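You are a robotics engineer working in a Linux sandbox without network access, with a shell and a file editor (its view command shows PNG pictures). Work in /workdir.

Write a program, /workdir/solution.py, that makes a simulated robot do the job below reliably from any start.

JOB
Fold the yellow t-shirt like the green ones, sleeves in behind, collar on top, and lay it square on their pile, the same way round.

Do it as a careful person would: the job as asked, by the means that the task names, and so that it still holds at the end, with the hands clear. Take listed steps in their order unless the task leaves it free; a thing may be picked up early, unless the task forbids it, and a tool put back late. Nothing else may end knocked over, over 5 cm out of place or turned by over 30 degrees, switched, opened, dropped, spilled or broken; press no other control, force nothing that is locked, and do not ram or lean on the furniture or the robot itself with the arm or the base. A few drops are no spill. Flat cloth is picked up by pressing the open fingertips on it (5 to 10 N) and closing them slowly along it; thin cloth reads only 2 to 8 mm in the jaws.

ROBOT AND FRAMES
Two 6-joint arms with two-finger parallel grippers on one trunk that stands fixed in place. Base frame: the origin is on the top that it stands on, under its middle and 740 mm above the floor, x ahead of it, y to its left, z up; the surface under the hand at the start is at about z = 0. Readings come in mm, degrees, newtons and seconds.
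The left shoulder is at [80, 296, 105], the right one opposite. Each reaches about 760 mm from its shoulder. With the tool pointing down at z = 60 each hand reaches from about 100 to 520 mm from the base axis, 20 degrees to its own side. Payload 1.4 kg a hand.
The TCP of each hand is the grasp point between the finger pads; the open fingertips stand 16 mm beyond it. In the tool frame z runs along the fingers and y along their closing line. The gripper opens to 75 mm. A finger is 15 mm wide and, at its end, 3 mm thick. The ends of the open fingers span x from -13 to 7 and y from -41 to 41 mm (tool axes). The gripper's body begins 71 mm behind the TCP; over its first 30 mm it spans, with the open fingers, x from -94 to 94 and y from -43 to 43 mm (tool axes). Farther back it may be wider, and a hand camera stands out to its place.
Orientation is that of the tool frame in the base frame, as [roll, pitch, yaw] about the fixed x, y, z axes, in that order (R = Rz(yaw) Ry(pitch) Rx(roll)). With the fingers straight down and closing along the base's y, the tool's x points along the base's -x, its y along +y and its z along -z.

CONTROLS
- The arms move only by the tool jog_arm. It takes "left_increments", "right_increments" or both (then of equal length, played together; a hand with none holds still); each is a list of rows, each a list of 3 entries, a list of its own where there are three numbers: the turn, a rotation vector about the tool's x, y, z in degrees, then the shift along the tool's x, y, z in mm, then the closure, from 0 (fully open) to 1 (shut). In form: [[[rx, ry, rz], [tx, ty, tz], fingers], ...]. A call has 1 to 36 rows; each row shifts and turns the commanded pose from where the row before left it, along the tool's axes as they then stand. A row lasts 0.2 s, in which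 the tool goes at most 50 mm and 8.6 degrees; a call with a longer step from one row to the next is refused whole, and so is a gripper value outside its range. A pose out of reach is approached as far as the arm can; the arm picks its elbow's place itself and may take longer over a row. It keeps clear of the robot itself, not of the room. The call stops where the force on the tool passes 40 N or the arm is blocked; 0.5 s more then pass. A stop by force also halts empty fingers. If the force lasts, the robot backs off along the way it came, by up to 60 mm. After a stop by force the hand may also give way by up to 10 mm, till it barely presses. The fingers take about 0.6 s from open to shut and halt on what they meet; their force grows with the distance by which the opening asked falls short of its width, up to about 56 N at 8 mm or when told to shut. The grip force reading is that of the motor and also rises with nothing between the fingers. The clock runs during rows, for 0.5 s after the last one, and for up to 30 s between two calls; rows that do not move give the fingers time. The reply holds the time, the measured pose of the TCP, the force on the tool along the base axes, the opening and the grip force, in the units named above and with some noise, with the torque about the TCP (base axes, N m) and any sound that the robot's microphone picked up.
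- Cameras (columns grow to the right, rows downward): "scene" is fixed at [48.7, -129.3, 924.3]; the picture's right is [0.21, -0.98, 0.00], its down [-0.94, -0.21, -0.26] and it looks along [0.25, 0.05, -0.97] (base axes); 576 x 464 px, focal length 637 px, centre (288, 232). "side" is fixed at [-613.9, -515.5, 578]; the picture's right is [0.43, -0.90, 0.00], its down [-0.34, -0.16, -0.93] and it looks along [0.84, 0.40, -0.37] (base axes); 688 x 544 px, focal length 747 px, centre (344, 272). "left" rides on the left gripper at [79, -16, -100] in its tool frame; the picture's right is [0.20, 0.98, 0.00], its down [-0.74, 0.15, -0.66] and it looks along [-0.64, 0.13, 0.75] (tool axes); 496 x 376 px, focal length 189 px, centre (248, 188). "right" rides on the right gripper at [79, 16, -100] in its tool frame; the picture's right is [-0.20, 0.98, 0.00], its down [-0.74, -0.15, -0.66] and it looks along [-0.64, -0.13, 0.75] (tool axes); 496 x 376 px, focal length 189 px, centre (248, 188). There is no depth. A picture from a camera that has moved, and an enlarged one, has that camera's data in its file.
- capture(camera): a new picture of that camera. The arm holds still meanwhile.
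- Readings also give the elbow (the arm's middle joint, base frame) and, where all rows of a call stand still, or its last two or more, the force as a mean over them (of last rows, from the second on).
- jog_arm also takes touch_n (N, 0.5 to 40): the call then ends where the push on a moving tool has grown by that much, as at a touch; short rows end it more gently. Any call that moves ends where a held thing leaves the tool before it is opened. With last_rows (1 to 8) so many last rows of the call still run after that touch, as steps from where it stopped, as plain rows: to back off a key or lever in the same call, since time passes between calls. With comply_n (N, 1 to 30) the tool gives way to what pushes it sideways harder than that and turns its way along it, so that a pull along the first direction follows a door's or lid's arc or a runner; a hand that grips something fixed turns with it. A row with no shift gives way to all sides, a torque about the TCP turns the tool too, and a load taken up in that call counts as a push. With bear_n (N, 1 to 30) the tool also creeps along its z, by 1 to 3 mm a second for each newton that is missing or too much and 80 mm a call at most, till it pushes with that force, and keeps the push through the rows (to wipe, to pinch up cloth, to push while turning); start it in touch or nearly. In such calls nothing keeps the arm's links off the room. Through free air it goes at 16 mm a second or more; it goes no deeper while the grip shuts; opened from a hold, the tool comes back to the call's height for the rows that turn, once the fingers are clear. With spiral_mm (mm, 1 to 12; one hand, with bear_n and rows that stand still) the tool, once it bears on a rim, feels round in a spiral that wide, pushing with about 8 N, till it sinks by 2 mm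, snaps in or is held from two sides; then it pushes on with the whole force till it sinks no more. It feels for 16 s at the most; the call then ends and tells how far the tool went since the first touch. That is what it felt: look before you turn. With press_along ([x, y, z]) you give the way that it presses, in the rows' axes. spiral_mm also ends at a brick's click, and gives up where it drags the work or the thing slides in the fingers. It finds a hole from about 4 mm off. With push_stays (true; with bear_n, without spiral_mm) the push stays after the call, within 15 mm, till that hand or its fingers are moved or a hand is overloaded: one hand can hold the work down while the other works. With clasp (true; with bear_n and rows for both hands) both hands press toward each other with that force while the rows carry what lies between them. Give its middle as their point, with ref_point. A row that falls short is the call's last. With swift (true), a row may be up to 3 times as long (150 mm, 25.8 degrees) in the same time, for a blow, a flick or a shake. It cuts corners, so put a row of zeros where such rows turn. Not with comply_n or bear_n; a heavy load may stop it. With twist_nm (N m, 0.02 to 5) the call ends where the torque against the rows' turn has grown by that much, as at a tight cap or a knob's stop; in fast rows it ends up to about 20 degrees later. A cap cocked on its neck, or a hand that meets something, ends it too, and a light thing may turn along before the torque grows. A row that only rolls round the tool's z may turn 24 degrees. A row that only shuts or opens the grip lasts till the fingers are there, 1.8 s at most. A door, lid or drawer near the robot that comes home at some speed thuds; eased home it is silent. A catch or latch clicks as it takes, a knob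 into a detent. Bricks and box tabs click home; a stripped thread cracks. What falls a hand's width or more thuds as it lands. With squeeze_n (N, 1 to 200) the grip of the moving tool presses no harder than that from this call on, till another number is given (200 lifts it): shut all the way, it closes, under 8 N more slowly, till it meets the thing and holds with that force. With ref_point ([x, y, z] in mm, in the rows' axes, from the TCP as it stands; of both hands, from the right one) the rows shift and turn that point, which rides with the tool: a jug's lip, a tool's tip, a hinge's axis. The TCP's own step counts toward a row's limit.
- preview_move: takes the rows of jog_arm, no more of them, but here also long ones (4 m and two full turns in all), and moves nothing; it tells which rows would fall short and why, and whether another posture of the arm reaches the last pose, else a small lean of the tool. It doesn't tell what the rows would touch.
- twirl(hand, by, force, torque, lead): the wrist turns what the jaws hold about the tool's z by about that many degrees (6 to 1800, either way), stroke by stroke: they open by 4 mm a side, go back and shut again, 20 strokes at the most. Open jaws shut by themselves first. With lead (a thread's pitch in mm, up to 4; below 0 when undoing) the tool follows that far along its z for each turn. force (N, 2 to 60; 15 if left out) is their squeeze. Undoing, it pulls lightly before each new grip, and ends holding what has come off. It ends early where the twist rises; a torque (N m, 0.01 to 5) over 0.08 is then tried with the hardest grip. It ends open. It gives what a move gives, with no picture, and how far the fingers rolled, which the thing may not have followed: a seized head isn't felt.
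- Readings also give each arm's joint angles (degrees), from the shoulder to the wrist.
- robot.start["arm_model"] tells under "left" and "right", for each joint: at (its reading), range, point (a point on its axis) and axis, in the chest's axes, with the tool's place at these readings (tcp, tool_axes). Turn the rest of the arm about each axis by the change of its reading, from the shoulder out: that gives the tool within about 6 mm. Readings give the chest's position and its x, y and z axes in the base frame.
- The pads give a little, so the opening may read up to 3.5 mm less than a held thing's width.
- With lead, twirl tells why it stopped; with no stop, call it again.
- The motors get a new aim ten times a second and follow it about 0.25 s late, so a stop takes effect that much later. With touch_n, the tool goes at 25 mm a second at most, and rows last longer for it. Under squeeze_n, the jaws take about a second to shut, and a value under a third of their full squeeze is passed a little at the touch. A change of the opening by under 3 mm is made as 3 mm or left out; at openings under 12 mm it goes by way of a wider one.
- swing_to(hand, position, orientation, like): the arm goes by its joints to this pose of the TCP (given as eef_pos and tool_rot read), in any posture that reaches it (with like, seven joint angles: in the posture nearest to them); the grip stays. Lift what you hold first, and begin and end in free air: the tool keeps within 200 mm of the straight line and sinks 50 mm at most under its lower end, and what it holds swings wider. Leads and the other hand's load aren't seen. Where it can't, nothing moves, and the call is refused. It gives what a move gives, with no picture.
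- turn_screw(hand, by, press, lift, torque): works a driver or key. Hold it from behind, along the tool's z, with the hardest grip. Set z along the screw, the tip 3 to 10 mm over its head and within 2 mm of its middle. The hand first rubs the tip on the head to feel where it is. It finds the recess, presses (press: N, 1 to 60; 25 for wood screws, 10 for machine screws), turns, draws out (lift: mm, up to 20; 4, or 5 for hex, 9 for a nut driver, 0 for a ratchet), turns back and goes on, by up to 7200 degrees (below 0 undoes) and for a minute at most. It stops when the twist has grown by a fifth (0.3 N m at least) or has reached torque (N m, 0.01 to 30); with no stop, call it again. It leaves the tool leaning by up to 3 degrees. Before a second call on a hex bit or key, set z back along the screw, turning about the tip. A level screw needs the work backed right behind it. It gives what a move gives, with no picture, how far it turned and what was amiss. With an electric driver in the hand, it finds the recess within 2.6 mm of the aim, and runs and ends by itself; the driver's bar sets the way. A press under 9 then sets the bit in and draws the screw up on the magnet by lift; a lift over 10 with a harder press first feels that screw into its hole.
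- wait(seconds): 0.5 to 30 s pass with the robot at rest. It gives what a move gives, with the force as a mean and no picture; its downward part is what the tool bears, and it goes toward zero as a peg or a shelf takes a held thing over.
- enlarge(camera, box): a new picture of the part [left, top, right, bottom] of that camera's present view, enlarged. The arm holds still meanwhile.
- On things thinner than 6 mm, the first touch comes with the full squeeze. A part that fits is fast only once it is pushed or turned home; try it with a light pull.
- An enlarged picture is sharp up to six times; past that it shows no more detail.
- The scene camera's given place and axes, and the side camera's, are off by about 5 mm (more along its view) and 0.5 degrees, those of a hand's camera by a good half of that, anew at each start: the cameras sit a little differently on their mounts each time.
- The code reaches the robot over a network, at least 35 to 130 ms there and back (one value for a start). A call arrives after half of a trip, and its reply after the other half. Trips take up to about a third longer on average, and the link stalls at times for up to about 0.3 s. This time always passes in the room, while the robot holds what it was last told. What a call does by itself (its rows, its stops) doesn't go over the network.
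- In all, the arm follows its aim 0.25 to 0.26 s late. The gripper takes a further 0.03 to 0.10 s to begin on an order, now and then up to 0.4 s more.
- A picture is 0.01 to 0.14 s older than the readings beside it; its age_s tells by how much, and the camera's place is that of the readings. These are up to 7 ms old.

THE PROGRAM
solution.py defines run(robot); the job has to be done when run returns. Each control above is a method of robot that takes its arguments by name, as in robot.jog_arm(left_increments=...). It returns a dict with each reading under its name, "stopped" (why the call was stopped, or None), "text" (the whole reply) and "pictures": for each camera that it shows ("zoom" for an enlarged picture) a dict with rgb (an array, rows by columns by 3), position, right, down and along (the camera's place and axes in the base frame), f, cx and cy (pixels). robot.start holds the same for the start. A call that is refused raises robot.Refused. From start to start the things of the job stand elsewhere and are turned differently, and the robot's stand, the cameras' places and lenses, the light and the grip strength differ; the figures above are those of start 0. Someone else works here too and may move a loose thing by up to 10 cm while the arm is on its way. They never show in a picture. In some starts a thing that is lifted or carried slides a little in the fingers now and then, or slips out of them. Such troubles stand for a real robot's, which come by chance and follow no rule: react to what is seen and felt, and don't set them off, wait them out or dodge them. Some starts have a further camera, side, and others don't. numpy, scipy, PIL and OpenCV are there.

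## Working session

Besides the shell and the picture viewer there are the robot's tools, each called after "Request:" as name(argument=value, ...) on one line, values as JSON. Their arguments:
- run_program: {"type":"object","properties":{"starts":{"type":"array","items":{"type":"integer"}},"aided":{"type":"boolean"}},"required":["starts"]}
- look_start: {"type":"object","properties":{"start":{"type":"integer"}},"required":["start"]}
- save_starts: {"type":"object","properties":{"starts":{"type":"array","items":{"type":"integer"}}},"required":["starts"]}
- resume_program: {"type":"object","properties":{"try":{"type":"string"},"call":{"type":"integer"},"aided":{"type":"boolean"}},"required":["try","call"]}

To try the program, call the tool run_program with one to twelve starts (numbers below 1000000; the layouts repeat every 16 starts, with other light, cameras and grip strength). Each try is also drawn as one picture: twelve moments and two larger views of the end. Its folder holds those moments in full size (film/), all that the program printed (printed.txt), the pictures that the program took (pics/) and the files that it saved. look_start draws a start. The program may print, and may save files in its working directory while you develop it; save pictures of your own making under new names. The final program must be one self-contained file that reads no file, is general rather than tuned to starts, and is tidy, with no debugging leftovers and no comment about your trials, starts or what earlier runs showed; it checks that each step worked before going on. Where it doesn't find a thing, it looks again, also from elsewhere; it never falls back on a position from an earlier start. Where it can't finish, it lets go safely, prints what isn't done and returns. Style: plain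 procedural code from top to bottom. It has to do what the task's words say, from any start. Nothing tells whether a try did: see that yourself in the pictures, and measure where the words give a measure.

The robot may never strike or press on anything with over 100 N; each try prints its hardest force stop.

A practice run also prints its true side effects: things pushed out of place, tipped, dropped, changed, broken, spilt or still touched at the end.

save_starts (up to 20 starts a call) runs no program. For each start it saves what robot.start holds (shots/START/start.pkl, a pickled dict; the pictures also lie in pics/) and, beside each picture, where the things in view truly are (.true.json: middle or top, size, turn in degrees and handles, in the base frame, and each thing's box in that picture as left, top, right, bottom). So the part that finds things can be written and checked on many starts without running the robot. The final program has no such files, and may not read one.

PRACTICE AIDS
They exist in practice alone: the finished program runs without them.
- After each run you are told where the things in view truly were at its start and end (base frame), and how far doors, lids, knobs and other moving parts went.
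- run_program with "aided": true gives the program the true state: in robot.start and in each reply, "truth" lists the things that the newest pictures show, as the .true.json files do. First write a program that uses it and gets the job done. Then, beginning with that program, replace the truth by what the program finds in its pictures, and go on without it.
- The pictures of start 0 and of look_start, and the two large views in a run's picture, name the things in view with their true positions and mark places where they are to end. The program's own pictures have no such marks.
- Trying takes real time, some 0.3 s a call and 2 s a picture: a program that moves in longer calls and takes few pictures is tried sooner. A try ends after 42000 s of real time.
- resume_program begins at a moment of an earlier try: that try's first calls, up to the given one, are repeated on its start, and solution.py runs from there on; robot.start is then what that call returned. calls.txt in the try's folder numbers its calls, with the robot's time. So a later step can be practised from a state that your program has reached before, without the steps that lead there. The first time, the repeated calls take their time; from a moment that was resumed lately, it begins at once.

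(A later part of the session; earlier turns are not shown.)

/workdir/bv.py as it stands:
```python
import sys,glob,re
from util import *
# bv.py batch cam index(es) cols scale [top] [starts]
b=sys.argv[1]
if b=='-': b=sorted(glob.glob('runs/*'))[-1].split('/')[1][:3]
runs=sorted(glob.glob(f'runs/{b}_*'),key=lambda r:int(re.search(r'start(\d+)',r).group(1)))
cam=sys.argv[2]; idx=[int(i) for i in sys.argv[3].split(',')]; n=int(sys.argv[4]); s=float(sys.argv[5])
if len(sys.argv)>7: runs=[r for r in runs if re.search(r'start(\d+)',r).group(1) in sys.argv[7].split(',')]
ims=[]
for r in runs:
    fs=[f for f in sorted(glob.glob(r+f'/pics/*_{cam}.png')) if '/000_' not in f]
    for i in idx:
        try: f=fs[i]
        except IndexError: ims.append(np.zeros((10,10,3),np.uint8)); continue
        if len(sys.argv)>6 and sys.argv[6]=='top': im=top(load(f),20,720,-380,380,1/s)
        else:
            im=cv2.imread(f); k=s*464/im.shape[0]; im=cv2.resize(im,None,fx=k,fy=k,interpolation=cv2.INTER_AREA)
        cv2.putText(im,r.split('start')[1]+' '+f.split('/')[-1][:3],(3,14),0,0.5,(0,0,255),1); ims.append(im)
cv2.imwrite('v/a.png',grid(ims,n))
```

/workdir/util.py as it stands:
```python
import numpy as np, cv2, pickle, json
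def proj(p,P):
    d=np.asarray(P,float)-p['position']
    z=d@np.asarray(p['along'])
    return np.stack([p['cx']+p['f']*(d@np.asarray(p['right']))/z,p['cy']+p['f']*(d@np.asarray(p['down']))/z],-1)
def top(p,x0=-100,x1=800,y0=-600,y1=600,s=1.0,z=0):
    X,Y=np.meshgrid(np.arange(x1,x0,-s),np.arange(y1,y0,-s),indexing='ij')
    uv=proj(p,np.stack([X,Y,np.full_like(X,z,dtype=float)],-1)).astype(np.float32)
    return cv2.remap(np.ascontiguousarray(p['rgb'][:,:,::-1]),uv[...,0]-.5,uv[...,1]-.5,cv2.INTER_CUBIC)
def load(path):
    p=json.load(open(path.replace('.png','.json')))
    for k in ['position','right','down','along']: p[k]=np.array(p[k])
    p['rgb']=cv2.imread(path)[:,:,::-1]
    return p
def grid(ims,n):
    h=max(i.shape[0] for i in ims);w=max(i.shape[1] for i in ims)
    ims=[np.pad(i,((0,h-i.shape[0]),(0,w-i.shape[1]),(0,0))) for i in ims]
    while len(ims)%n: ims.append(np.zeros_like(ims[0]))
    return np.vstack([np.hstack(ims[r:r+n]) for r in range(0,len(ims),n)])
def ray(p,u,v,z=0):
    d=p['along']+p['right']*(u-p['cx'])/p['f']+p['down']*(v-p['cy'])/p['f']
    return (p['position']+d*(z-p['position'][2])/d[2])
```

View /workdir/v/a.png

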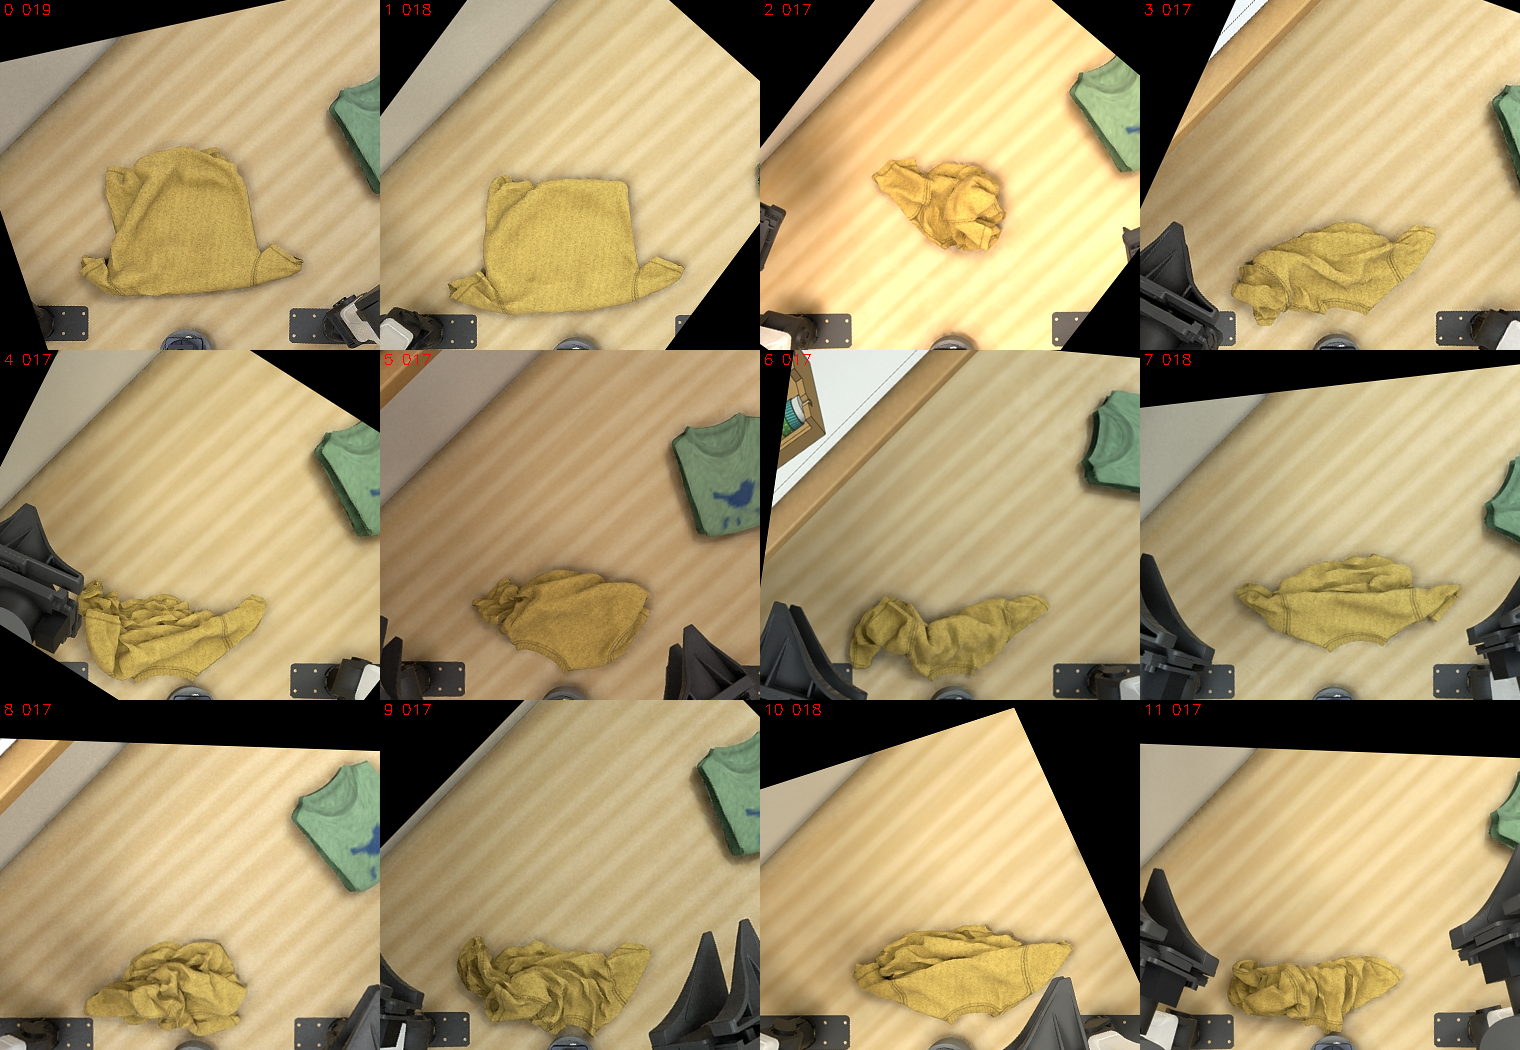

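```bash
cd /workdir; mkdir -p parts; cat > parts/10_arm.py <<'E'
import cv2
import numpy as np
from scipy import ndimage, optimize
from scipy.spatial.transform import Rotation as Rot

# ---------------------------------------------------------------- the arms
# A hand's pose is [x, y, z, tilt, lean, spin, closure]: the fingers tilt from straight down
# away from the arm's base, lean sideways, and spin about themselves.

SIDE = {"left": 1.0, "right": -1.0}
OTHER = {"left": "right", "right": "left"}
DOWN = np.diag([-1.0, 1.0, -1.0])
UPPER_ARM, FOREARM, FOREARM_BEND = 264.0, 252.2, 13.76
WRIST, HAND, HAND_OFFSET, FINGERTIP = 74.0, 165.7, 44.5, 16.0
JOINT_LOW = np.array([-135.0, -83.0, 7.0, -84.0, 8.0, -113.0])
JOINT_HIGH = np.array([135.0, 113.0, 169.0, 84.0, 172.0, 113.0])
MAST = np.array([[0.0, 0.0, 0.0], [0.0, 0.0, 70.0], [-200.0, 0.0, 750.0]])
UP = np.array([0.0, 0.0, 1.0])

room = {"wall": (np.array([0.70, 0.714, 0.0]), 541.0)}
aim = {}
last = {}


class Unfinished(Exception):
    """The job cannot go on; the message tells why."""


def unit(v):
    return np.asarray(v, float) / max(np.linalg.norm(v), 1e-9)


def heading(v):
    return np.degrees(np.arctan2(v[1], v[0]))


def toward(degrees):
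    return np.array([np.cos(np.radians(degrees)), np.sin(np.radians(degrees))])


def left_of(v):
    return np.array([-v[1], v[0]])


def wrap(degrees):
    return (degrees + 180.0) % 360.0 - 180.0


def foot(hand):
    return np.array([60.0, 300.0 * SIDE[hand], 0.0])


def facing(hand, p):
    p = np.asarray(p, float)
    return np.degrees(np.arctan2(p[..., 1] - foot(hand)[1], p[..., 0] - foot(hand)[0]))


def axes_of(hand, poses):
    """Tool axes (n, 3, 3) of poses (n, 7)."""
    poses = np.atleast_2d(poses)
    wrist = Rot.from_euler("YXZ", poses[:, 3:6] * [-1, 1, -1], degrees=True)
    return (Rot.from_euler("z", facing(hand, poses)[:, None], degrees=True) * wrist).as_matrix() @ DOWN


def pose_of(hand, p, axes, closure):
    turned = Rot.from_euler("z", -facing(hand, p), degrees=True) * Rot.from_matrix(axes @ DOWN)
    return np.array([*p, *(turned.as_euler("YXZ", degrees=True) * [-1, 1, -1]), closure])


def posture(hand, poses):
    """Joint angles and the places of the arm's parts for poses (n, 7)."""
    poses = np.atleast_2d(poses)
    p, R = poses[:, :3], axes_of(hand, poses)
    x, z = R[:, :, 0], R[:, :, 2]
    root = foot(hand) + 105.0 * UP
    w = p - HAND_OFFSET * x - HAND * z - root
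    yaw = np.arctan2(w[:, 1], w[:, 0])
    out = np.stack([np.cos(yaw), np.sin(yaw), 0 * yaw], 1)
    pitch = np.arctan2((z * out).sum(1), z[:, 2]) % (2 * np.pi)
    r = (w * out).sum(1) - 20.0 - WRIST * np.sin(pitch)
    h = w[:, 2] - WRIST * np.cos(pitch)
    cosine = (r * r + h * h - UPPER_ARM ** 2 - FOREARM ** 2) / (2 * UPPER_ARM * FOREARM)
    bend = np.arccos(np.clip(cosine, -1, 1))
    shoulder = np.arctan2(r, h) - np.arctan2(FOREARM * np.sin(bend), UPPER_ARM + FOREARM * np.cos(bend))
    elbow = bend + np.radians(FOREARM_BEND)
    x0 = np.cos(pitch)[:, None] * out - np.sin(pitch)[:, None] * UP
    roll = np.arctan2((x * np.cross(z, x0)).sum(1), (x * x0).sum(1))
    swing = np.arccos(np.clip((z * np.cross(UP, out)).sum(1), -1, 1))
    angles = np.degrees(np.stack([yaw, shoulder, elbow, pitch - shoulder - elbow, swing, roll], 1))
    parts = {
        "shoulder": root + 20.0 * out,
        "elbow": root + (20.0 + UPPER_ARM * np.sin(shoulder))[:, None] * out + UPPER_ARM * np.cos(shoulder)[:, None] * UP,
        "wrist": root + (20.0 + r)[:, None] * out + h[:, None] * UP,
        "cuff": root + w,
        "body": p + R @ np.array([-44.0, 0.0, -90.0]),
        "camera": p + R @ np.array([79.0, -16.0 * SIDE[hand], -100.0]),
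        "tip": p + FINGERTIP * z,
    }
    return angles, 200.0 * (0.96 - cosine), parts


def segment_distance(p, a, b):
    d = b - a
    s = np.clip(((p - a) * d).sum(-1) / (d * d).sum(-1), 0, 1)
    return np.linalg.norm(p - a - s[..., None] * d, axis=-1)


def slack(hand, poses):
    """How far poses stay inside the joints' ranges and clear of robot and room; below 0 they don't."""
    angles, stretch, parts = posture(hand, poses)
    normal, wall = room["wall"]
    gaps = [segment_distance(parts["camera"], parts["shoulder"], parts["elbow"]) - 62.0,
            np.linalg.norm(parts["camera"] - parts["shoulder"], axis=1) - 85.0,
            parts["camera"][:, 2] - 32.0, parts["body"][:, 2] - 48.0]
    for name, radius in (("tip", 22.0), ("camera", 28.0), ("body", 62.0), ("cuff", 50.0), ("wrist", 55.0)):
        at = parts[name]
        gaps += [wall - 10.0 - radius - at @ normal,
                 segment_distance(at, foot(hand), foot(hand) + 105.0 * UP) - 45.0 - radius,
                 segment_distance(at, MAST[0], MAST[1]) - 55.0 - radius,
                 segment_distance(at, MAST[1], MAST[2]) - 28.0 - radius]
    in_range = np.minimum(angles - JOINT_LOW, JOINT_HIGH - angles).min(1)
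    return np.minimum(np.minimum(in_range, stretch), np.min(gaps, axis=0) / 2.0)


def arm_balls(hand, poses):
    """The arm as a chain of balls: middles (n, m, 3) and radii (m)."""
    parts = posture(hand, poses)[2]
    balls = [(parts["camera"], 26.0), (parts["body"], 60.0), (parts["cuff"], 48.0), (parts["tip"], 14.0),
             (0.5 * (parts["tip"] + parts["body"]), 38.0)]
    for a, b in (("shoulder", "elbow"), ("elbow", "wrist")):
        balls += [(parts[a] + s * (parts[b] - parts[a]) + 20.0 * UP, 48.0) for s in (0.25, 0.5, 0.75, 1.0)]
    return np.stack([b[0] for b in balls], 1), np.array([b[1] for b in balls])


def arms_apart(left, right):
    """The gap between the two arms for paired poses."""
    a, ra = arm_balls("left", left)
    b, rb = arm_balls("right", right)
    return (np.linalg.norm(a[:, :, None] - b[:, None], axis=3) - ra[:, None] - rb).min((1, 2))


def within_reach(hand, poses):
    """The poses, each with its tilt changed as little as the arm needs."""
    poses = np.array(np.atleast_2d(poses), float)
    changes = np.array(sorted(np.arange(-60.0, 121.0, 3.0), key=abs))
    tried = np.repeat(poses[:, None], len(changes), 1)
    tried[:, :, 3] += changes
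    room_left = slack(hand, tried.reshape(-1, 7)).reshape(len(poses), -1)
    return tried[np.arange(len(poses)), np.argmax(np.minimum(room_left, 0.0), axis=1)]


def plan_paths(routes, speed, start=None):
    """One pose a row for each hand, through its waypoints; the hands pass their waypoints together."""
    count = max(len(r) for r in routes.values())
    points = {h: np.array([(start or aim)[h]] + [r[min(i, len(r) - 1)] for i in range(count)], float)
              for h, r in routes.items()}
    spans = np.max([np.abs(np.diff(w, axis=0) * [1, 1, 1, 3, 3, 3, 60]).max(1) for w in points.values()], axis=0)
    marks = np.concatenate([[0.0]] + [i + np.linspace(0, 1, int(s / 12.0) + 2)[1:] for i, s in enumerate(spans)])
    fine, cost = {}, np.full(len(marks) - 1, 1e-4)
    for hand, w in points.items():
        path = within_reach(hand, np.stack([np.interp(marks, np.arange(count + 1), c) for c in w.T], 1))
        path[1:-1, 3] = ndimage.uniform_filter1d(path[:, 3], 3, mode="nearest")[1:-1]
        path[0] = w[0]
        R = Rot.from_matrix(axes_of(hand, path))
        turn = np.degrees((R[:-1].inv() * R[1:]).magnitude())
        shift = np.linalg.norm(np.diff(path[:, :3], axis=0), axis=1)
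        cost = np.max([cost, shift / (0.2 * speed), turn / 20.0, np.abs(np.diff(path[:, 6])) / 0.34], axis=0)
        fine[hand] = path
    clock = np.concatenate([[0.0], np.cumsum(cost)])
    ticks = np.linspace(0, clock[-1], int(np.ceil(clock[-1] - 1e-6)) + 1)[1:]
    return {h: np.stack([np.interp(ticks, clock, c) for c in path.T], 1) for h, path in fine.items()}


def measured(hand):
    axes = Rot.from_euler("xyz", last[hand + "_tool_rot"], degrees=True).as_matrix()
    closure = aim[hand][6] if hand in aim else float(last[hand + "_finger_gap"] < 15)
    return pose_of(hand, np.array(last[hand + "_eef_pos"], float), axes, closure)


def play(robot, paths, **options):
    """Sends the hands along paths of one pose a row. False if the robot stopped short."""
    count = max(len(p) for p in paths.values())
    paths = {h: np.asarray(p)[np.minimum(np.arange(count), len(p) - 1)] for h, p in paths.items()}
    for first in range(0, count, 36):
        rows, swift = {}, False
        for hand, path in paths.items():
            poses = np.vstack([aim[hand], path[first:first + 36]])
            R = Rot.from_matrix(axes_of(hand, poses))
            turns = (R[:-1].inv() * R[1:]).as_rotvec(degrees=True)
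            shifts = R[:-1].inv().apply(np.diff(poses[:, :3], axis=0))
            swift |= bool(np.linalg.norm(turns, axis=1).max() > 8.5 or np.linalg.norm(shifts, axis=1).max() > 49.5)
            rows[hand + "_increments"] = [[t.tolist(), s.tolist(), float(np.clip(c, 0, 1))]
                                          for t, s, c in zip(turns, shifts, poses[1:, 6])]
        reply = robot.jog_arm(**rows, **options, **({"swift": True} if swift else {}))
        last.update(reply)
        for hand, path in paths.items():
            aim[hand] = np.array(path[first:first + 36][-1])
        if reply["stopped"] or any("out of reach" in key for key in reply):
            log("STOP", reply["stopped"], [str(v)[:90] for k, v in reply.items() if "out of reach" in k], {h: a.round() for h, a in aim.items()})  # DEV
            for hand in paths:
                aim[hand] = measured(hand)
            return False
    return True


def move(robot, routes, speed=240.0, rest=0, **options):
    paths = plan_paths(routes, speed)
    check_paths(paths)  # DEV
    return play(robot, {h: np.vstack([p] + [p[-1:]] * rest) for h, p in paths.items()}, **options)


def changed(pose, xy=None, z=None, tilt=None, lean=None, spin=None, closure=None):
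    """A copy of a pose with some of its values replaced."""
    pose = np.array(pose, float)
    for where, value in ((slice(0, 2), xy), (2, z), (3, tilt), (4, lean), (5, spin), (6, closure)):
        if value is not None:
            pose[where] = value
    return pose


def opening(mm):
    return 1.0 - mm / 75.0
E
cat > parts/05_dev.py <<'E'
import time, os, pickle
def log(*a):
    with open("log.txt", "a") as f:
        print(*a, file=f)


def check_paths(paths):
    for h, p in paths.items():
        s = slack(h, p)
        if s.min() < -2.5: log("REACH", h, s.min().round(1), p[s.argmin()].round())
    both = [paths.get(h, aim[h][None]) for h in SIDE]
    n = max(len(b) for b in both)
    g = arms_apart(*[b[np.minimum(np.arange(n), len(b) - 1)] for b in both])
    if g.min() < 0: log("ARMS", g.min().round())


def variant(robot):
    xs = [48.7, 202.2, 242.8, 240.8, 129.1, 303.3, 253.1, 129.3, 326.4, 157.0, 297.2, 32.1, 67.5, 212.6, 200.0, 256.5]
    return int(np.argmin(np.abs(np.array(xs) - robot.start["pictures"]["scene"]["position"][0])))


def show(tag="", hands=("left", "right")):
    log(tag, last["time"], *[f"{h[0]} {measured(h)[:3].round()} e{(measured(h)-aim[h])[:3].round()} fz {last[h+'_force'][2]} gap {last[h+'_finger_gap']}/{last[h+'_finger_force']}" for h in hands])


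def truth(robot, cam="scene"):
    r = robot.capture(camera=cam)
    t = [t for t in r["truth"] if "yellow" in t["name"]][0]
    log("   truth", str([t["own_corners"], t["neck"], t["lies_open"], t["top_z"]]).replace(".0", "").replace(" ", ""))
    return np.array(t["own_corners"] + [t["neck"]])
E
python3 - <<'E'
from util import *
import glob
# colour statistics: log chroma
ims=[]
for i in [0,2,6,8,10,3]:
    p=load(sorted(glob.glob(f'runs/006_start{i}/pics/*scene.png'))[-1])
    im=top(p,20,720,-380,380,2.5).astype(float)+8
    im=cv2.GaussianBlur(im,(0,0),0.8)
    f=np.log(im[...,1]/im[...,0]); g=np.log(im[...,2]/im[...,1])
    a=cv2.applyColorMap(np.clip(f*230,0,255).astype(np.uint8),cv2.COLORMAP_TURBO)
    b=cv2.applyColorMap(np.clip((f-g)*255+50,0,255).astype(np.uint8),cv2.COLORMAP_TURBO)
    ims.append(np.vstack([a,b]))
cv2.imwrite('v/a.png',grid(ims,6))
E
```

```text
(no output)
```

View /workdir/v/a.png

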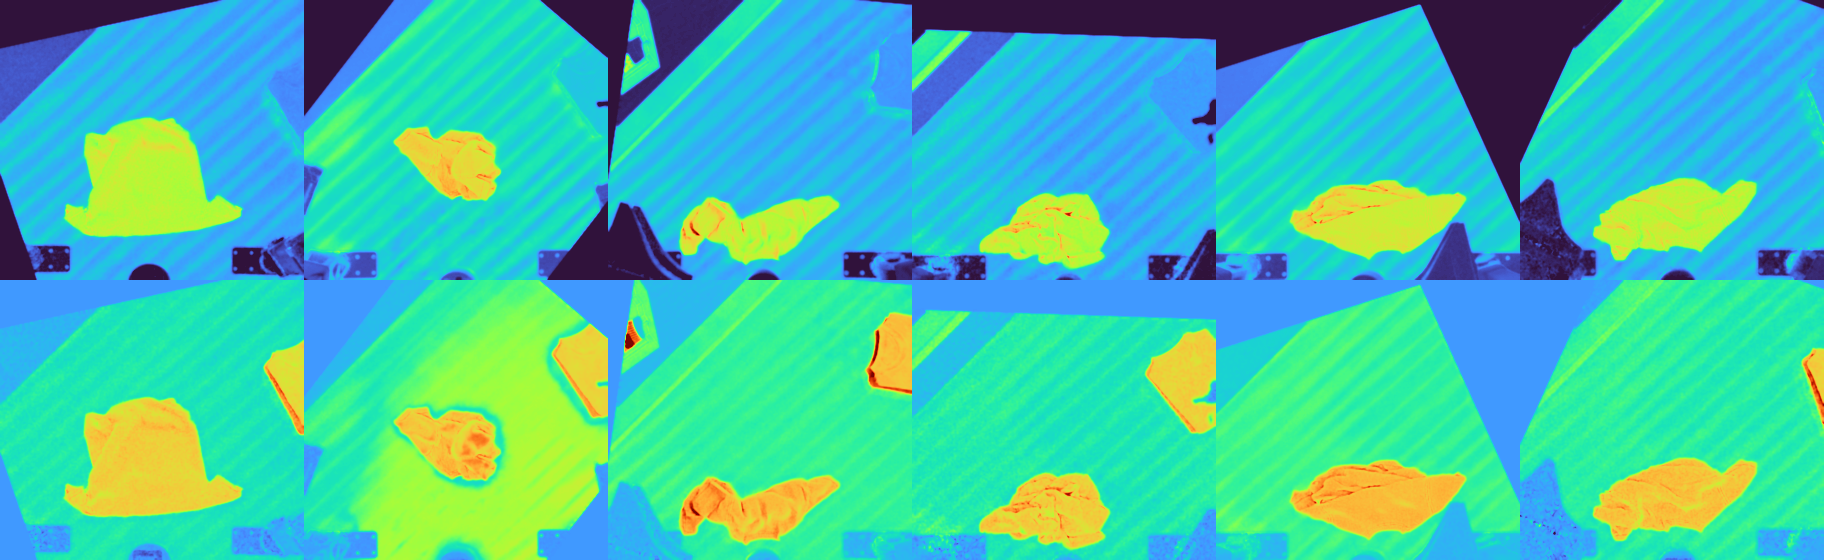

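```bash
cd /workdir; cat > parts/20_hands.py <<'E'


# ---------------------------------------------------------------- handling cloth

def parked(hand):
    """A pose that leaves the table free for the scene camera."""
    return np.array([150.0, 0.0, 130.0, 0.0, 0.0, 0.0, opening(45)]) + [*{"left": (-60, 500), "right": (-10, -520)}[hand], 0, 0, 0, 0, 0]


def tip_at(hand, xy, z, axes, closure):
    """The pose that puts the fingertips at a point."""
    return pose_of(hand, np.array([xy[0], xy[1], z]) - axes @ np.array([-3.0, 0.0, FINGERTIP]), axes, closure)


def grip_axes(closing, tilt, lean):
    """Tool axes that close along a heading, tilted about the closing line and leaning along it."""
    return Rot.from_euler("ZYX", [closing - 90.0, -tilt, lean], degrees=True).as_matrix() @ DOWN


def grip_choices(hand, xy, closing, leeway=0.0, z=0.0, spin=None):
    """Ways to pinch at a point, as (cost, tool axes), best first."""
    turns = np.arange(-leeway, leeway + 1.0, 15.0) if leeway else [0.0]
    ways = np.array([(closing + half + turn, tilt, lean, abs(turn)) for half in (0.0, 180.0) for turn in turns
                     for tilt in np.arange(-60.0, 61.0, 5.0) for lean in (0.0, -10.0, 10.0, -20.0, 20.0)])
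    axes = Rot.from_euler("ZYX", np.stack([ways[:, 0] - 90.0, -ways[:, 1], ways[:, 2]], 1), degrees=True).as_matrix() @ DOWN
    p = np.array([xy[0], xy[1], z]) - axes @ np.array([-3.0, 0.0, FINGERTIP])
    turned = Rot.from_euler("z", -facing(hand, p)[:, None], degrees=True) * Rot.from_matrix(axes @ DOWN)
    poses = np.column_stack([p, turned.as_euler("YXZ", degrees=True) * [-1, 1, -1], np.zeros(len(p))])
    fits = np.minimum(slack(hand, poses), slack(hand, poses + [0, 0, 35, 0, 0, 0, 0])) >= 0
    cost = np.abs(ways[:, 1]) + 2.5 * np.abs(ways[:, 2]) + 0.35 * ways[:, 3] + 0.03 * np.abs(poses[:, 5])
    if spin is not None:
        cost += 0.15 * np.abs(poses[:, 5] - spin)
    return [(cost[i], axes[i]) for i in np.argsort(cost) if fits[i]]


def press_depth(hand, xy):
    """How far below the table the fingertips are sent so that the soft arm presses with about 8 N."""
    return 11.0 + 0.045 * max(np.linalg.norm(xy - foot(hand)[:2]) - 220.0, 0.0)


def holds(hand):
    return last[hand + "_finger_gap"] > 0.8 and aim[hand][6] > 0.99


def pinch(robot, grips, gap=40.0, z=0.0, clear=70.0):
    """Presses the open fingertips on the cloth and closes them. grips: hand -> (point, tool axes)."""
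    routes, shut = {}, {}
    for hand, (xy, axes) in grips.items():
        above = tip_at(hand, xy, z + clear, axes, opening(gap))
        routes[hand] = [changed(aim[hand], z=max(aim[hand][2], above[2])), changed(above, z=above[2] + 10.0), above]
        shut[hand] = [tip_at(hand, xy, z + 25.0, axes, opening(gap)), tip_at(hand, xy, z - press_depth(hand, xy), axes, opening(gap))]
    paths = plan_paths(routes, 380.0)
    for hand, (near, pressed) in shut.items():
        steps = [paths[hand][-1], near, 0.5 * (near + pressed), pressed, pressed]
        steps += [changed(pressed, closure=c) for c in np.linspace(pressed[6], 1.0, 5)[1:]]
        paths[hand] = np.vstack([paths[hand]] + steps)
    check_paths(paths)  # DEV
    play(robot, paths)
    show("pinch", grips)  # DEV
    return all(holds(hand) for hand in grips)


def held_at(hand, xy, z):
    """The pose of a hand that holds cloth at a point, its wrist as it is."""
    return changed(aim[hand], xy, z, tilt=min(aim[hand][3], 20.0), lean=0.0)


def let_go(robot, hands, away=None, gap=30.0, park=True):
    """Opens the hands, draws them off the cloth and parks them."""
    move(robot, {h: [changed(aim[h], closure=opening(gap))] for h in hands})
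    routes = {}
    for hand in hands:
        off = aim[hand][:2] + (away[hand] if away else 0.0)
        routes[hand] = [changed(aim[hand], off, aim[hand][2] + 25.0), changed(aim[hand], off, aim[hand][2] + 90.0)]
        if park:
            routes[hand] += [changed(parked(hand), xy=foot(hand)[:2] + [200.0, 0.0], z=150.0), parked(hand)]
    move(robot, routes, speed=380.0)
E
cat > mock.py <<'E'
import pickle, sys, os, numpy as np
from scipy.spatial.transform import Rotation as Rot
class Mock:
    class Refused(Exception): pass
    def __init__(s,i,truths=()):
        s.start=pickle.load(open(f'/workdir/shots/{i}/start.pkl','rb')); s.r=dict(s.start); s.truths=list(truths)
        s.P={h:[np.array(s.r[h+'_eef_pos']),Rot.from_euler('xyz',s.r[h+'_tool_rot'],degrees=True)] for h in ('left','right')}
    def jog_arm(s,swift=False,**k):
        n=0
        for h in s.P:
            for t,sh,c in k.get(h+'_increments',[]):
                assert np.linalg.norm(t)<=(25.8 if swift else 8.6) and np.linalg.norm(sh)<=(150 if swift else 50),(t,sh)
                s.P[h][0]=s.P[h][0]+s.P[h][1].apply(sh); s.P[h][1]=s.P[h][1]*Rot.from_rotvec(t,degrees=True)
                s.r[h+'_finger_gap']=max(2,75*(1-c))
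            n=max(n,len(k.get(h+'_increments',[])))
            s.r[h+'_eef_pos']=list(s.P[h][0]); s.r[h+'_tool_rot']=list(s.P[h][1].as_euler('xyz',degrees=True))
        assert 0<n<=36
        s.r['time']=round(s.r['time']+0.2*n+0.6,1); return dict(s.r)
    def capture(s,camera):
        r=dict(s.r)
        if s.truths and camera=='scene':
            T=s.truths.pop(0); r['truth']=[dict(name='yellow',own_corners=T[:4],neck=T[4],lies_open=0,top_z=0)]
        return r
    def enlarge(s,camera,box):
        r=dict(s.r); r['pictures']={'zoom':s.start['pictures'][camera]}; return r
def test(i,truths,path='/workdir/solution.py'):
    os.makedirs('/tmp/m',exist_ok=True); os.chdir('/tmp/m'); open('log.txt','w').close()
    g={}; exec(open(path).read(),g); m=Mock(i,truths); g['run'](m); print('T',m.r['time']); return open('log.txt').read()
E
cat > exp.py <<'E'
N=np.array([.70,.714]); TT=np.array([.714,-.70])
def tn(t,n): return t*TT+n*N
def zoom(robot,xy,half=300):
    p=robot.start['pictures']['scene']; d=np.array([*xy,0])-p['position']; z=d@p['along']
    u=np.array([p['cx']+p['f']*d@p['right']/z,p['cy']+p['f']*d@p['down']/z]); r=half*p['f']/z
    robot.enlarge(camera='scene',box=[int(max(0,u[0]-r)),int(max(0,u[1]-r)),int(min(576,u[0]+r)),int(min(464,u[1]+r))])
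def G(hand,xy,closing,leeway=0,**k):
    xy=np.array(xy[:2],float); return xy,grip_choices(hand,xy,closing,leeway,**k)[0][1]
def run(robot):
    last.update(robot.start)
    for h in SIDE: aim[h]=measured(h)
    v=variant(robot); gap=[25,40,55][v%3]
    move(robot,{'left':[parked('left')],'right':[changed(aim['right'],(250,-250),150)]},speed=380)
    pinch(robot,{'right':G('right',(166,-186),130,45,z=20)},z=22,gap=45)
    H=lambda h,xy,z:held_at(h,xy,z)
    move(robot,{'right':[H('right',(185,-170),120),H('right',(290,-40,),420),H('right',(300,60),510),H('right',(320,190),490),H('right',(250,-275),35)]},speed=260); show('drag',['right'])
    T=truth(robot); zoom(robot,(300,120),150)
    d=unit(T[3,:2]-aim['right'][:2])
    pinch(robot,{'left':G('left',T[3,:2]-d*15,heading(d),90)},gap=gap)
    tc=205; w=215
    far,near={0:(450,120),1:(470,110),2:(470,110),3:(470,90)}[v//3]; top={0:340,1:340,2:370,3:330}[v//3]
    move(robot,{'left':[H('left',tn(tc-w,300),300),H('left',tn(tc-w,far-30),top+40),H('left',tn(tc-w,far),top+20)],'right':[H('right',tn(tc+w,250),300),H('right',tn(tc+w,far-30),top+40),H('right',tn(tc+w,far),top+20)]},speed=300); show('wide')
    T=truth(robot); robot.capture(camera='side')
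    move(robot,{h:[H(h,tn(tc-s*w,far-25),top),H(h,tn(tc-s*(w-15)+10,near),35)] for h,s in SIDE.items()},speed=300); show('laid')
    let_go(robot,SIDE)
    T=truth(robot); zoom(robot,tn(tc,270))
    a,b=sorted(T[:2,:2],key=lambda p:p@TT); e=unit(b-a)
    ins=12
    pinch(robot,{'left':G('left',a+e*ins-N*ins,45,90),'right':G('right',b-e*ins-N*ins,45,90)},gap=gap)
    w=135
    move(robot,{h:[H(h,aim[h][:2]-N*20,80),H(h,tn(tc-s*w,250),400),H(h,tn(tc-s*w,90),490)] for h,s in SIDE.items()},speed=300); show('hem')
    T=truth(robot); robot.capture(camera='side')
    move(robot,{h:[H(h,tn(tc-s*w,70),450),H(h,tn(tc-s*w,470),30)] for h,s in SIDE.items()},speed=300); show('laid')
    let_go(robot,SIDE)
    T=truth(robot); zoom(robot,tn(tc,270))
E
cat > b.sh <<'E'
cat parts/05_dev.py parts/[1-8]*.py ${1:-exp.py} > solution.py
E
sh b.sh; python3 -c "
from mock import *
T1=[[0,0,0]]*3+[[320,190,0],[0,0,0]]; T2=[[330,270,0],[535,70,0]]+[[0,0,0]]*3
for i in [0,10]: print(test(i,[T1,T1,T2,T2,T2]))
" | grep -v truth
```

```text
T 37.4
pinch 4.6 r [ 163. -187.   27.] e[0. 0. 0.] fz -0.5 gap 2/0.1
drag 10.6 r [ 250. -275.   35.] e[ 0.  0. -0.] fz -0.5 gap 2/0.1
pinch 14.2 l [315. 176.   2.] e[-0. -0. -0.] fz 0.5 gap 2/0.0
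wide 17.0 l [308. 328. 360.] e[-0. -0.  0.] fz 0.5 gap 2/0.0 r [615.  27. 360.] e[ 0. -0.  0.] fz -0.5 gap 2/0.1
laid 19.2 l [95. 75. 35.] e[-0. -0. -0.] fz 0.5 gap 2/0.0 r [ 380. -205.   35.] e[ 0.  0. -0.] fz -0.5 gap 2/0.1
pinch 27.6 l [328. 255.   3.] e[ 0. -0.  0.] fz 0.5 gap 2/0.0 r [516.  64. -13.] e[0. 0. 0.] fz -0.5 gap 2/0.1
hem 30.4 l [113.  15. 490.] e[ 0. -0.  0.] fz 0.5 gap 2/0.0 r [ 306. -174.  490.] e[-0.  0. -0.] fz -0.5 gap 2/0.1
laid 33.2 l [379. 287.  30.] e[0. 0. 0.] fz 0.5 gap 2/0.0 r [572.  98.  30.] e[0. 0. 0.] fz -0.5 gap 2/0.1

T 37.6
pinch 4.6 r [ 163. -187.   27.] e[-0.  0.  0.] fz 0.3 gap 2/0.1
drag 10.6 r [ 250. -275.   35.] e[ 0.  0. -0.] fz 0.3 gap 2/0.1
pinch 14.2 l [315. 176.   2.] e[ 0. -0. -0.] fz -0.4 gap 2/0.0
wide 17.0 l [322. 343. 350.] e[ 0. -0. -0.] fz -0.4 gap 2/0.0 r [629.  42. 350.] e[0. 0. 0.] fz 0.3 gap 2/0.1
laid 19.4 l [74. 54. 35.] e[-0. -0. -0.] fz -0.4 gap 2/0.0 r [ 359. -226.   35.] e[ 0.  0. -0.] fz 0.3 gap 2/0.1
pinch 27.8 l [328. 255.   3.] e[-0.  0. -0.] fz -0.4 gap 2/0.0 r [516.  64. -13.] e[0. 0. 0.] fz 0.3 gap 2/0.1
hem 30.6 l [113.  15. 490.] e[-0. -0.  0.] fz -0.4 gap 2/0.0 r [ 306. -174.  490.] e[-0. -0. -0.] fz 0.3 gap 2/0.1
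laid 33.4 l [379. 287.  30.] e[-0.  0.  0.] fz -0.4 gap 2/0.0 r [572.  98.  30.] e[0. 0. 0.] fz 0.3 gap 2/0.1
```

Request:
run_program(starts=[0,1,2,3,4,5,6,7,8,9,10,11], aided=true)

```text
start 0: the program ran to its end; ended at 45 s after 23 calls; force stops 0; side effects: none; picture: runs/007_start0/film.png
truly, at the start (base frame, mm): yellow stamped t-shirt middle [228.0, -173.0, 30.0], its own corners (two of the hem, then the upper outer ends) [[195.0, -189.0, 2.0], [161.0, -141.0, 2.0], [174.0, -181.0, 23.0], [252.0, -148.0, 2.0]], the middle of its top edge [207.0, -104.0, 2.0], 21% lying open; folded green t-shirt middle [449.0, -400.0, 31.0], turned -61.0 degrees; folded green t-shirt middle [455.0, -392.0, 10.0], turned -63.0 degrees
truly, at the end (base frame, mm): yellow stamped t-shirt middle [218.0, 91.0, 16.0], its own corners (two of the hem, then the upper outer ends) [[373.0, 300.0, 5.0], [204.0, 178.0, 2.0], [211.0, -49.0, 1.0], [157.0, 101.0, 1.0]], the middle of its top edge [137.0, 44.0, 2.0], 40% lying open; folded green t-shirt middle [449.0, -400.0, 31.0], turned -61.0 degrees; folded green t-shirt middle [455.0, -392.0, 10.0], turned -63.0 degrees

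start 1: the program ran to its end; ended at 42 s after 23 calls; force stops 1, the hardest at 88 N; side effects: none; picture: runs/007_start1/film.png
truly, at the start (base frame, mm): yellow stamped t-shirt middle [228.0, -173.0, 30.0], its own corners (two of the hem, then the upper outer ends) [[195.0, -189.0, 2.0], [161.0, -141.0, 2.0], [174.0, -181.0, 23.0], [252.0, -148.0, 2.0]], the middle of its top edge [207.0, -104.0, 2.0], 21% lying open; folded green t-shirt middle [397.0, -492.0, 31.0], turned -24.0 degrees; folded green t-shirt middle [397.0, -480.0, 10.0], turned -27.0 degrees
truly, at the end (base frame, mm): yellow stamped t-shirt middle [321.0, -102.0, 20.0], its own corners (two of the hem, then the upper outer ends) [[359.0, -142.0, 2.0], [367.0, -159.0, 14.0], [392.0, -191.0, 15.0], [130.0, 48.0, 13.0]], the middle of its top edge [275.0, -60.0, 2.0], 25% lying open; folded green t-shirt middle [397.0, -492.0, 31.0], turned -24.0 degrees; folded green t-shirt middle [397.0, -480.0, 10.0], turned -27.0 degrees

start 2: the program ran to its end; ended at 50 s after 23 calls; force stops 1, the hardest at 49 N; side effects: none; picture: runs/007_start2/film.png
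truly, at the start (base frame, mm): yellow stamped t-shirt middle [228.0, -173.0, 30.0], its own corners (two of the hem, then the upper outer ends) [[195.0, -189.0, 2.0], [161.0, -141.0, 2.0], [174.0, -181.0, 23.0], [252.0, -148.0, 2.0]], the middle of its top edge [207.0, -104.0, 2.0], 21% lying open; folded green t-shirt middle [500.0, -366.0, 31.0], turned -57.0 degrees; folded green t-shirt middle [508.0, -360.0, 10.0], turned -60.0 degrees
truly, at the end (base frame, mm): yellow stamped t-shirt middle [312.0, -83.0, 15.0], its own corners (two of the hem, then the upper outer ends) [[373.0, -111.0, 2.0], [373.0, -165.0, 28.0], [399.0, -192.0, 17.0], [115.0, 45.0, 8.0]], the middle of its top edge [210.0, -82.0, 5.0], 32% lying open; folded green t-shirt middle [500.0, -366.0, 31.0], turned -57.0 degrees; folded green t-shirt middle [508.0, -360.0, 10.0], turned -60.0 degrees

start 3: the program ran to its end; ended at 46 s after 23 calls; force stops 0; side effects: none; picture: runs/007_start3/film.png
truly, at the start (base frame, mm): yellow stamped t-shirt middle [228.0, -173.0, 30.0], its own corners (two of the hem, then the upper outer ends) [[195.0, -189.0, 2.0], [161.0, -141.0, 2.0], [174.0, -181.0, 23.0], [252.0, -148.0, 2.0]], the middle of its top edge [207.0, -104.0, 2.0], 21% lying open; folded green t-shirt middle [450.0, -426.0, 31.0], turned -71.0 degrees; folded green t-shirt middle [453.0, -417.0, 10.0], turned -73.0 degrees
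truly, at the end (base frame, mm): yellow stamped t-shirt middle [470.0, -115.0, 21.0], its own corners (two of the hem, then the upper outer ends) [[427.0, -143.0, 2.0], [383.0, -174.0, 11.0], [387.0, -211.0, 21.0], [540.0, -88.0, 1.0]], the middle of its top edge [485.0, -76.0, 2.0], 27% lying open; folded green t-shirt middle [450.0, -426.0, 31.0], turned -71.0 degrees; folded green t-shirt middle [453.0, -417.0, 10.0], turned -73.0 degrees

start 4: the program ran to its end; ended at 50 s after 23 calls; force stops 0; side effects: none; picture: runs/007_start4/film.png
truly, at the start (base frame, mm): yellow stamped t-shirt middle [228.0, -173.0, 30.0], its own corners (two of the hem, then the upper outer ends) [[195.0, -189.0, 2.0], [161.0, -141.0, 2.0], [174.0, -181.0, 23.0], [252.0, -148.0, 2.0]], the middle of its top edge [207.0, -104.0, 2.0], 21% lying open; folded green t-shirt middle [472.0, -367.0, 31.0], turned -62.0 degrees; folded green t-shirt middle [478.0, -359.0, 10.0], turned -64.0 degrees
truly, at the end (base frame, mm): yellow stamped t-shirt middle [319.0, -102.0, 20.0], its own corners (two of the hem, then the upper outer ends) [[398.0, -110.0, 2.0], [359.0, -173.0, 17.0], [386.0, -198.0, 14.0], [121.0, 54.0, 12.0]], the middle of its top edge [279.0, -69.0, 1.0], 25% lying open; folded green t-shirt middle [472.0, -367.0, 31.0], turned -62.0 degrees; folded green t-shirt middle [478.0, -359.0, 10.0], turned -64.0 degrees

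start 5: the program ran to its end; ended at 57 s after 23 calls; force stops 0; side effects: none; picture: runs/007_start5/film.png
truly, at the start (base frame, mm): yellow stamped t-shirt middle [228.0, -173.0, 30.0], its own corners (two of the hem, then the upper outer ends) [[195.0, -189.0, 2.0], [161.0, -141.0, 2.0], [174.0, -181.0, 23.0], [252.0, -148.0, 2.0]], the middle of its top edge [207.0, -104.0, 2.0], 21% lying open; folded green t-shirt middle [474.0, -321.0, 31.0], turned -73.0 degrees; folded green t-shirt middle [477.0, -312.0, 10.0], turned -76.0 degrees
truly, at the end (base frame, mm): yellow stamped t-shirt middle [245.0, 92.0, 15.0], its own corners (two of the hem, then the upper outer ends) [[388.0, 308.0, 9.0], [319.0, 142.0, 2.0], [132.0, -90.0, 4.0], [230.0, 92.0, 1.0]], the middle of its top edge [111.0, 4.0, 27.0], 36% lying open; folded green t-shirt middle [474.0, -321.0, 31.0], turned -73.0 degrees; folded green t-shirt middle [477.0, -312.0, 10.0], turned -76.0 degrees

start 6: the program ran to its end; ended at 54 s after 23 calls; force stops 1, the hardest at 43 N; side effects: none; picture: runs/007_start6/film.png
truly, at the start (base frame, mm): yellow stamped t-shirt middle [228.0, -173.0, 30.0], its own corners (two of the hem, then the upper outer ends) [[195.0, -189.0, 2.0], [161.0, -141.0, 2.0], [174.0, -181.0, 23.0], [252.0, -148.0, 2.0]], the middle of its top edge [207.0, -104.0, 2.0], 21% lying open; folded green t-shirt middle [525.0, -378.0, 31.0], turned -11.0 degrees; folded green t-shirt middle [524.0, -370.0, 10.0], turned -14.0 degrees
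truly, at the end (base frame, mm): yellow stamped t-shirt middle [251.0, -28.0, 15.0], its own corners (two of the hem, then the upper outer ends) [[423.0, -74.0, 3.0], [308.0, -147.0, 5.0], [215.0, -171.0, 14.0], [258.0, 153.0, 16.0]], the middle of its top edge [165.0, -14.0, 2.0], 45% lying open; folded green t-shirt middle [525.0, -378.0, 31.0], turned -11.0 degrees; folded green t-shirt middle [524.0, -370.0, 10.0], turned -14.0 degrees

start 7: the program ran to its end; ended at 48 s after 23 calls; force stops 0; side effects: none; picture: runs/007_start7/film.png
truly, at the start (base frame, mm): yellow stamped t-shirt middle [228.0, -173.0, 30.0], its own corners (two of the hem, then the upper outer ends) [[195.0, -189.0, 2.0], [161.0, -141.0, 2.0], [174.0, -181.0, 23.0], [252.0, -148.0, 2.0]], the middle of its top edge [207.0, -104.0, 2.0], 21% lying open; folded green t-shirt middle [406.0, -432.0, 31.0], turned -29.0 degrees; folded green t-shirt middle [404.0, -417.0, 10.0], turned -31.0 degrees
truly, at the end (base frame, mm): yellow stamped t-shirt middle [299.0, -68.0, 16.0], its own corners (two of the hem, then the upper outer ends) [[329.0, -59.0, 39.0], [368.0, -154.0, 39.0], [391.0, -191.0, 31.0], [90.0, 68.0, 6.0]], the middle of its top edge [339.0, 45.0, 24.0], 38% lying open; folded green t-shirt middle [406.0, -432.0, 31.0], turned -29.0 degrees; folded green t-shirt middle [404.0, -417.0, 10.0], turned -31.0 degrees

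start 8: the program ran to its end; ended at 59 s after 23 calls; force stops 1, the hardest at 59 N; side effects: none; picture: runs/007_start8/film.png
truly, at the start (base frame, mm): yellow stamped t-shirt middle [228.0, -173.0, 30.0], its own corners (two of the hem, then the upper outer ends) [[195.0, -189.0, 2.0], [161.0, -141.0, 2.0], [174.0, -181.0, 23.0], [252.0, -148.0, 2.0]], the middle of its top edge [207.0, -104.0, 2.0], 21% lying open; folded green t-shirt middle [475.0, -325.0, 31.0], turned -52.0 degrees; folded green t-shirt middle [485.0, -320.0, 10.0], turned -54.0 degrees
truly, at the end (base frame, mm): yellow stamped t-shirt middle [246.0, 43.0, 11.0], its own corners (two of the hem, then the upper outer ends) [[309.0, -75.0, 12.0], [240.0, -78.0, 2.0], [103.0, 139.0, 1.0], [451.0, 126.0, 12.0]], the middle of its top edge [236.0, 153.0, 4.0], 57% lying open; folded green t-shirt middle [475.0, -325.0, 31.0], turned -52.0 degrees; folded green t-shirt middle [485.0, -320.0, 10.0], turned -54.0 degrees

start 9: the program ran to its end; ended at 46 s after 23 calls; force stops 0; side effects: none; picture: runs/007_start9/film.png
truly, at the start (base frame, mm): yellow stamped t-shirt middle [228.0, -173.0, 30.0], its own corners (two of the hem, then the upper outer ends) [[195.0, -189.0, 2.0], [161.0, -141.0, 2.0], [174.0, -181.0, 23.0], [252.0, -148.0, 2.0]], the middle of its top edge [207.0, -104.0, 2.0], 21% lying open; folded green t-shirt middle [524.0, -372.0, 31.0], turned -68.0 degrees; folded green t-shirt middle [528.0, -362.0, 10.0], turned -71.0 degrees
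truly, at the end (base frame, mm): yellow stamped t-shirt middle [393.0, -72.0, 17.0], its own corners (two of the hem, then the upper outer ends) [[479.0, -45.0, 2.0], [592.0, 89.0, 2.0], [457.0, -191.0, 1.0], [262.0, -44.0, 10.0]], the middle of its top edge [362.0, -150.0, 1.0], 40% lying open; folded green t-shirt middle [524.0, -372.0, 31.0], turned -68.0 degrees; folded green t-shirt middle [528.0, -362.0, 10.0], turned -71.0 degrees

start 10: the program ran to its end; ended at 38 s after 23 calls; force stops 1, the hardest at 65 N; side effects: fair tee is still touched; picture: runs/007_start10/film.png
truly, at the start (base frame, mm): yellow stamped t-shirt middle [228.0, -173.0, 30.0], its own corners (two of the hem, then the upper outer ends) [[195.0, -189.0, 2.0], [161.0, -141.0, 2.0], [174.0, -181.0, 23.0], [252.0, -148.0, 2.0]], the middle of its top edge [207.0, -104.0, 2.0], 21% lying open; folded green t-shirt middle [470.0, -387.0, 31.0], turned -26.0 degrees; folded green t-shirt middle [469.0, -374.0, 10.0], turned -28.0 degrees
truly, at the end (base frame, mm): yellow stamped t-shirt middle [166.0, -56.0, 18.0], its own corners (two of the hem, then the upper outer ends) [[275.0, -37.0, 3.0], [254.0, -126.0, 5.0], [293.0, -130.0, 11.0], [164.0, 80.0, 10.0]], the middle of its top edge [79.0, -81.0, 2.0], 31% lying open; folded green t-shirt middle [470.0, -387.0, 31.0], turned -26.0 degrees; folded green t-shirt middle [469.0, -374.0, 10.0], turned -28.0 degrees

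start 11: the program ran to its end; ended at 52 s after 23 calls; force stops 0; side effects: none; picture: runs/007_start11/film.png
truly, at the start (base frame, mm): yellow stamped t-shirt middle [228.0, -173.0, 30.0], its own corners (two of the hem, then the upper outer ends) [[195.0, -189.0, 2.0], [161.0, -141.0, 2.0], [174.0, -181.0, 23.0], [252.0, -148.0, 2.0]], the middle of its top edge [207.0, -104.0, 2.0], 21% lying open; folded green t-shirt middle [469.0, -441.0, 31.0], turned -32.0 degrees; folded green t-shirt middle [468.0, -425.0, 10.0], turned -35.0 degrees
truly, at the end (base frame, mm): yellow stamped t-shirt middle [275.0, -85.0, 18.0], its own corners (two of the hem, then the upper outer ends) [[281.0, -92.0, 2.0], [340.0, -202.0, 16.0], [382.0, -212.0, 13.0], [78.0, 46.0, 1.0]], the middle of its top edge [202.0, -79.0, 27.0], 32% lying open; folded green t-shirt middle [469.0, -441.0, 31.0], turned -32.0 degrees; folded green t-shirt middle [468.0, -425.0, 10.0], turned -35.0 degrees
```

```bash
cd /workdir; python3 bv.py - scene 0,2,4 9 0.29 top; for i in 0 1 2 3 4 5 6 7 8 9 10 11; do echo $i $(grep -o "gap [0-9./]*" runs/007_start$i/log.txt | cut -c5- | tr '\n' ' ') $(tail -n1 runs/007_start$i/log.txt | grep -o "0\.[0-9]*,[0-9]*") $(grep -c -E "STOP|REACH|ARMS" runs/007_start$i/log.txt); done
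```

```text
0 2.2/55.8 2.2/55.9 2.6/56.4 2.6/56.3 2.2/56.0 2.6/55.5 2.2/56.6 1.6/56.0 0.0/43.4 1.6/55.8 0.0/42.6 1.6/55.9 0.0/43.0 0.4,52 1
1 4.4/50.1 3.9/50.4 3.0/49.8 3.0/50.8 3.7/50.5 3.0/50.1 3.7/49.6 40.7/0.1 39.8/0.1 0.0/30.3 0.0/38.6 0.0/30.4 0.0/38.8 0.25,57 5
2 3.8/38.8 3.5/36.5 4.2/10.2 4.2/9.0 3.5/36.3 4.2/8.9 3.5/35.8 46.2/0.0 46.5/0.0 0.0/40.7 0.0/41.3 0.0/40.8 0.0/41.5 0.32,47 5
3 3.8/20.3 3.5/18.6 0.0/29.8 0.0/29.9 3.5/17.6 0.0/29.8 3.5/17.5 24.8/1.0 25.2/0.0 0.0/40.9 0.0/37.9 0.0/41.4 0.0/38.2 0.27,62 7
4 3.4/35.6 2.9/57.6 2.9/12.4 2.9/12.3 2.6/58.2 2.6/10.7 2.6/57.8 40.3/0.0 40.6/0.1 0.0/40.1 0.0/39.2 0.0/39.6 0.0/38.8 0.25,58 6
5 2.4/30.8 2.4/29.9 4.4/10.9 4.0/9.8 2.4/30.2 4.0/9.0 2.4/30.2 4.4/14.0 0.0/45.3 4.0/11.1 0.0/45.7 4.0/11.8 0.0/45.5 0.36,43 1
6 3.2/12.1 3.2/11.4 1.7/59.8 1.7/59.7 3.5/13.5 1.7/59.6 3.5/13.6 25.5/0.1 24.4/0.0 0.0/41.3 0.0/45.8 0.0/41.1 0.0/46.0 0.45,64 3
7 3.6/13.6 3.2/12.6 3.4/40.1 3.2/39.4 3.2/13.0 3.2/38.9 3.2/12.7 40.6/0.0 40.2/0.2 0.0/37.8 0.0/41.4 0.0/37.2 0.0/41.3 0.38,63 5
8 1.9/26.9 1.9/26.1 4.3/18.1 3.8/13.9 1.9/27.0 3.5/12.7 2.2/27.4 52.4/0.0 55.1/0.0 0.0/25.4 0.0/34.5 0.0/26.0 0.0/34.9 0.57,47 6
9 2.6/55.8 2.6/56.1 1.9/56.1 1.9/56.2 2.6/56.2 1.9/55.1 2.6/56.0 0.0/39.3 1.5/56.0 0.0/39.8 1.5/56.5 0.0/39.5 1.5/55.8 0.4,67 3
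10 2.8/41.2 2.8/40.1 3.7/56.0 3.7/56.3 2.8/40.9 3.7/55.7 2.8/40.2 39.7/0.0 39.7/0.0 0.0/43.3 0.0/43.0 0.0/42.9 0.0/43.2 0.31,57 4
11 3.7/10.5 3.5/10.1 5.5/12.3 5.3/11.5 3.4/9.1 5.1/10.2 3.3/9.4 55.1/0.1 53.4/0.0 0.0/39.0 0.0/35.3 0.0/39.1 0.0/34.8 0.32,50 5
```

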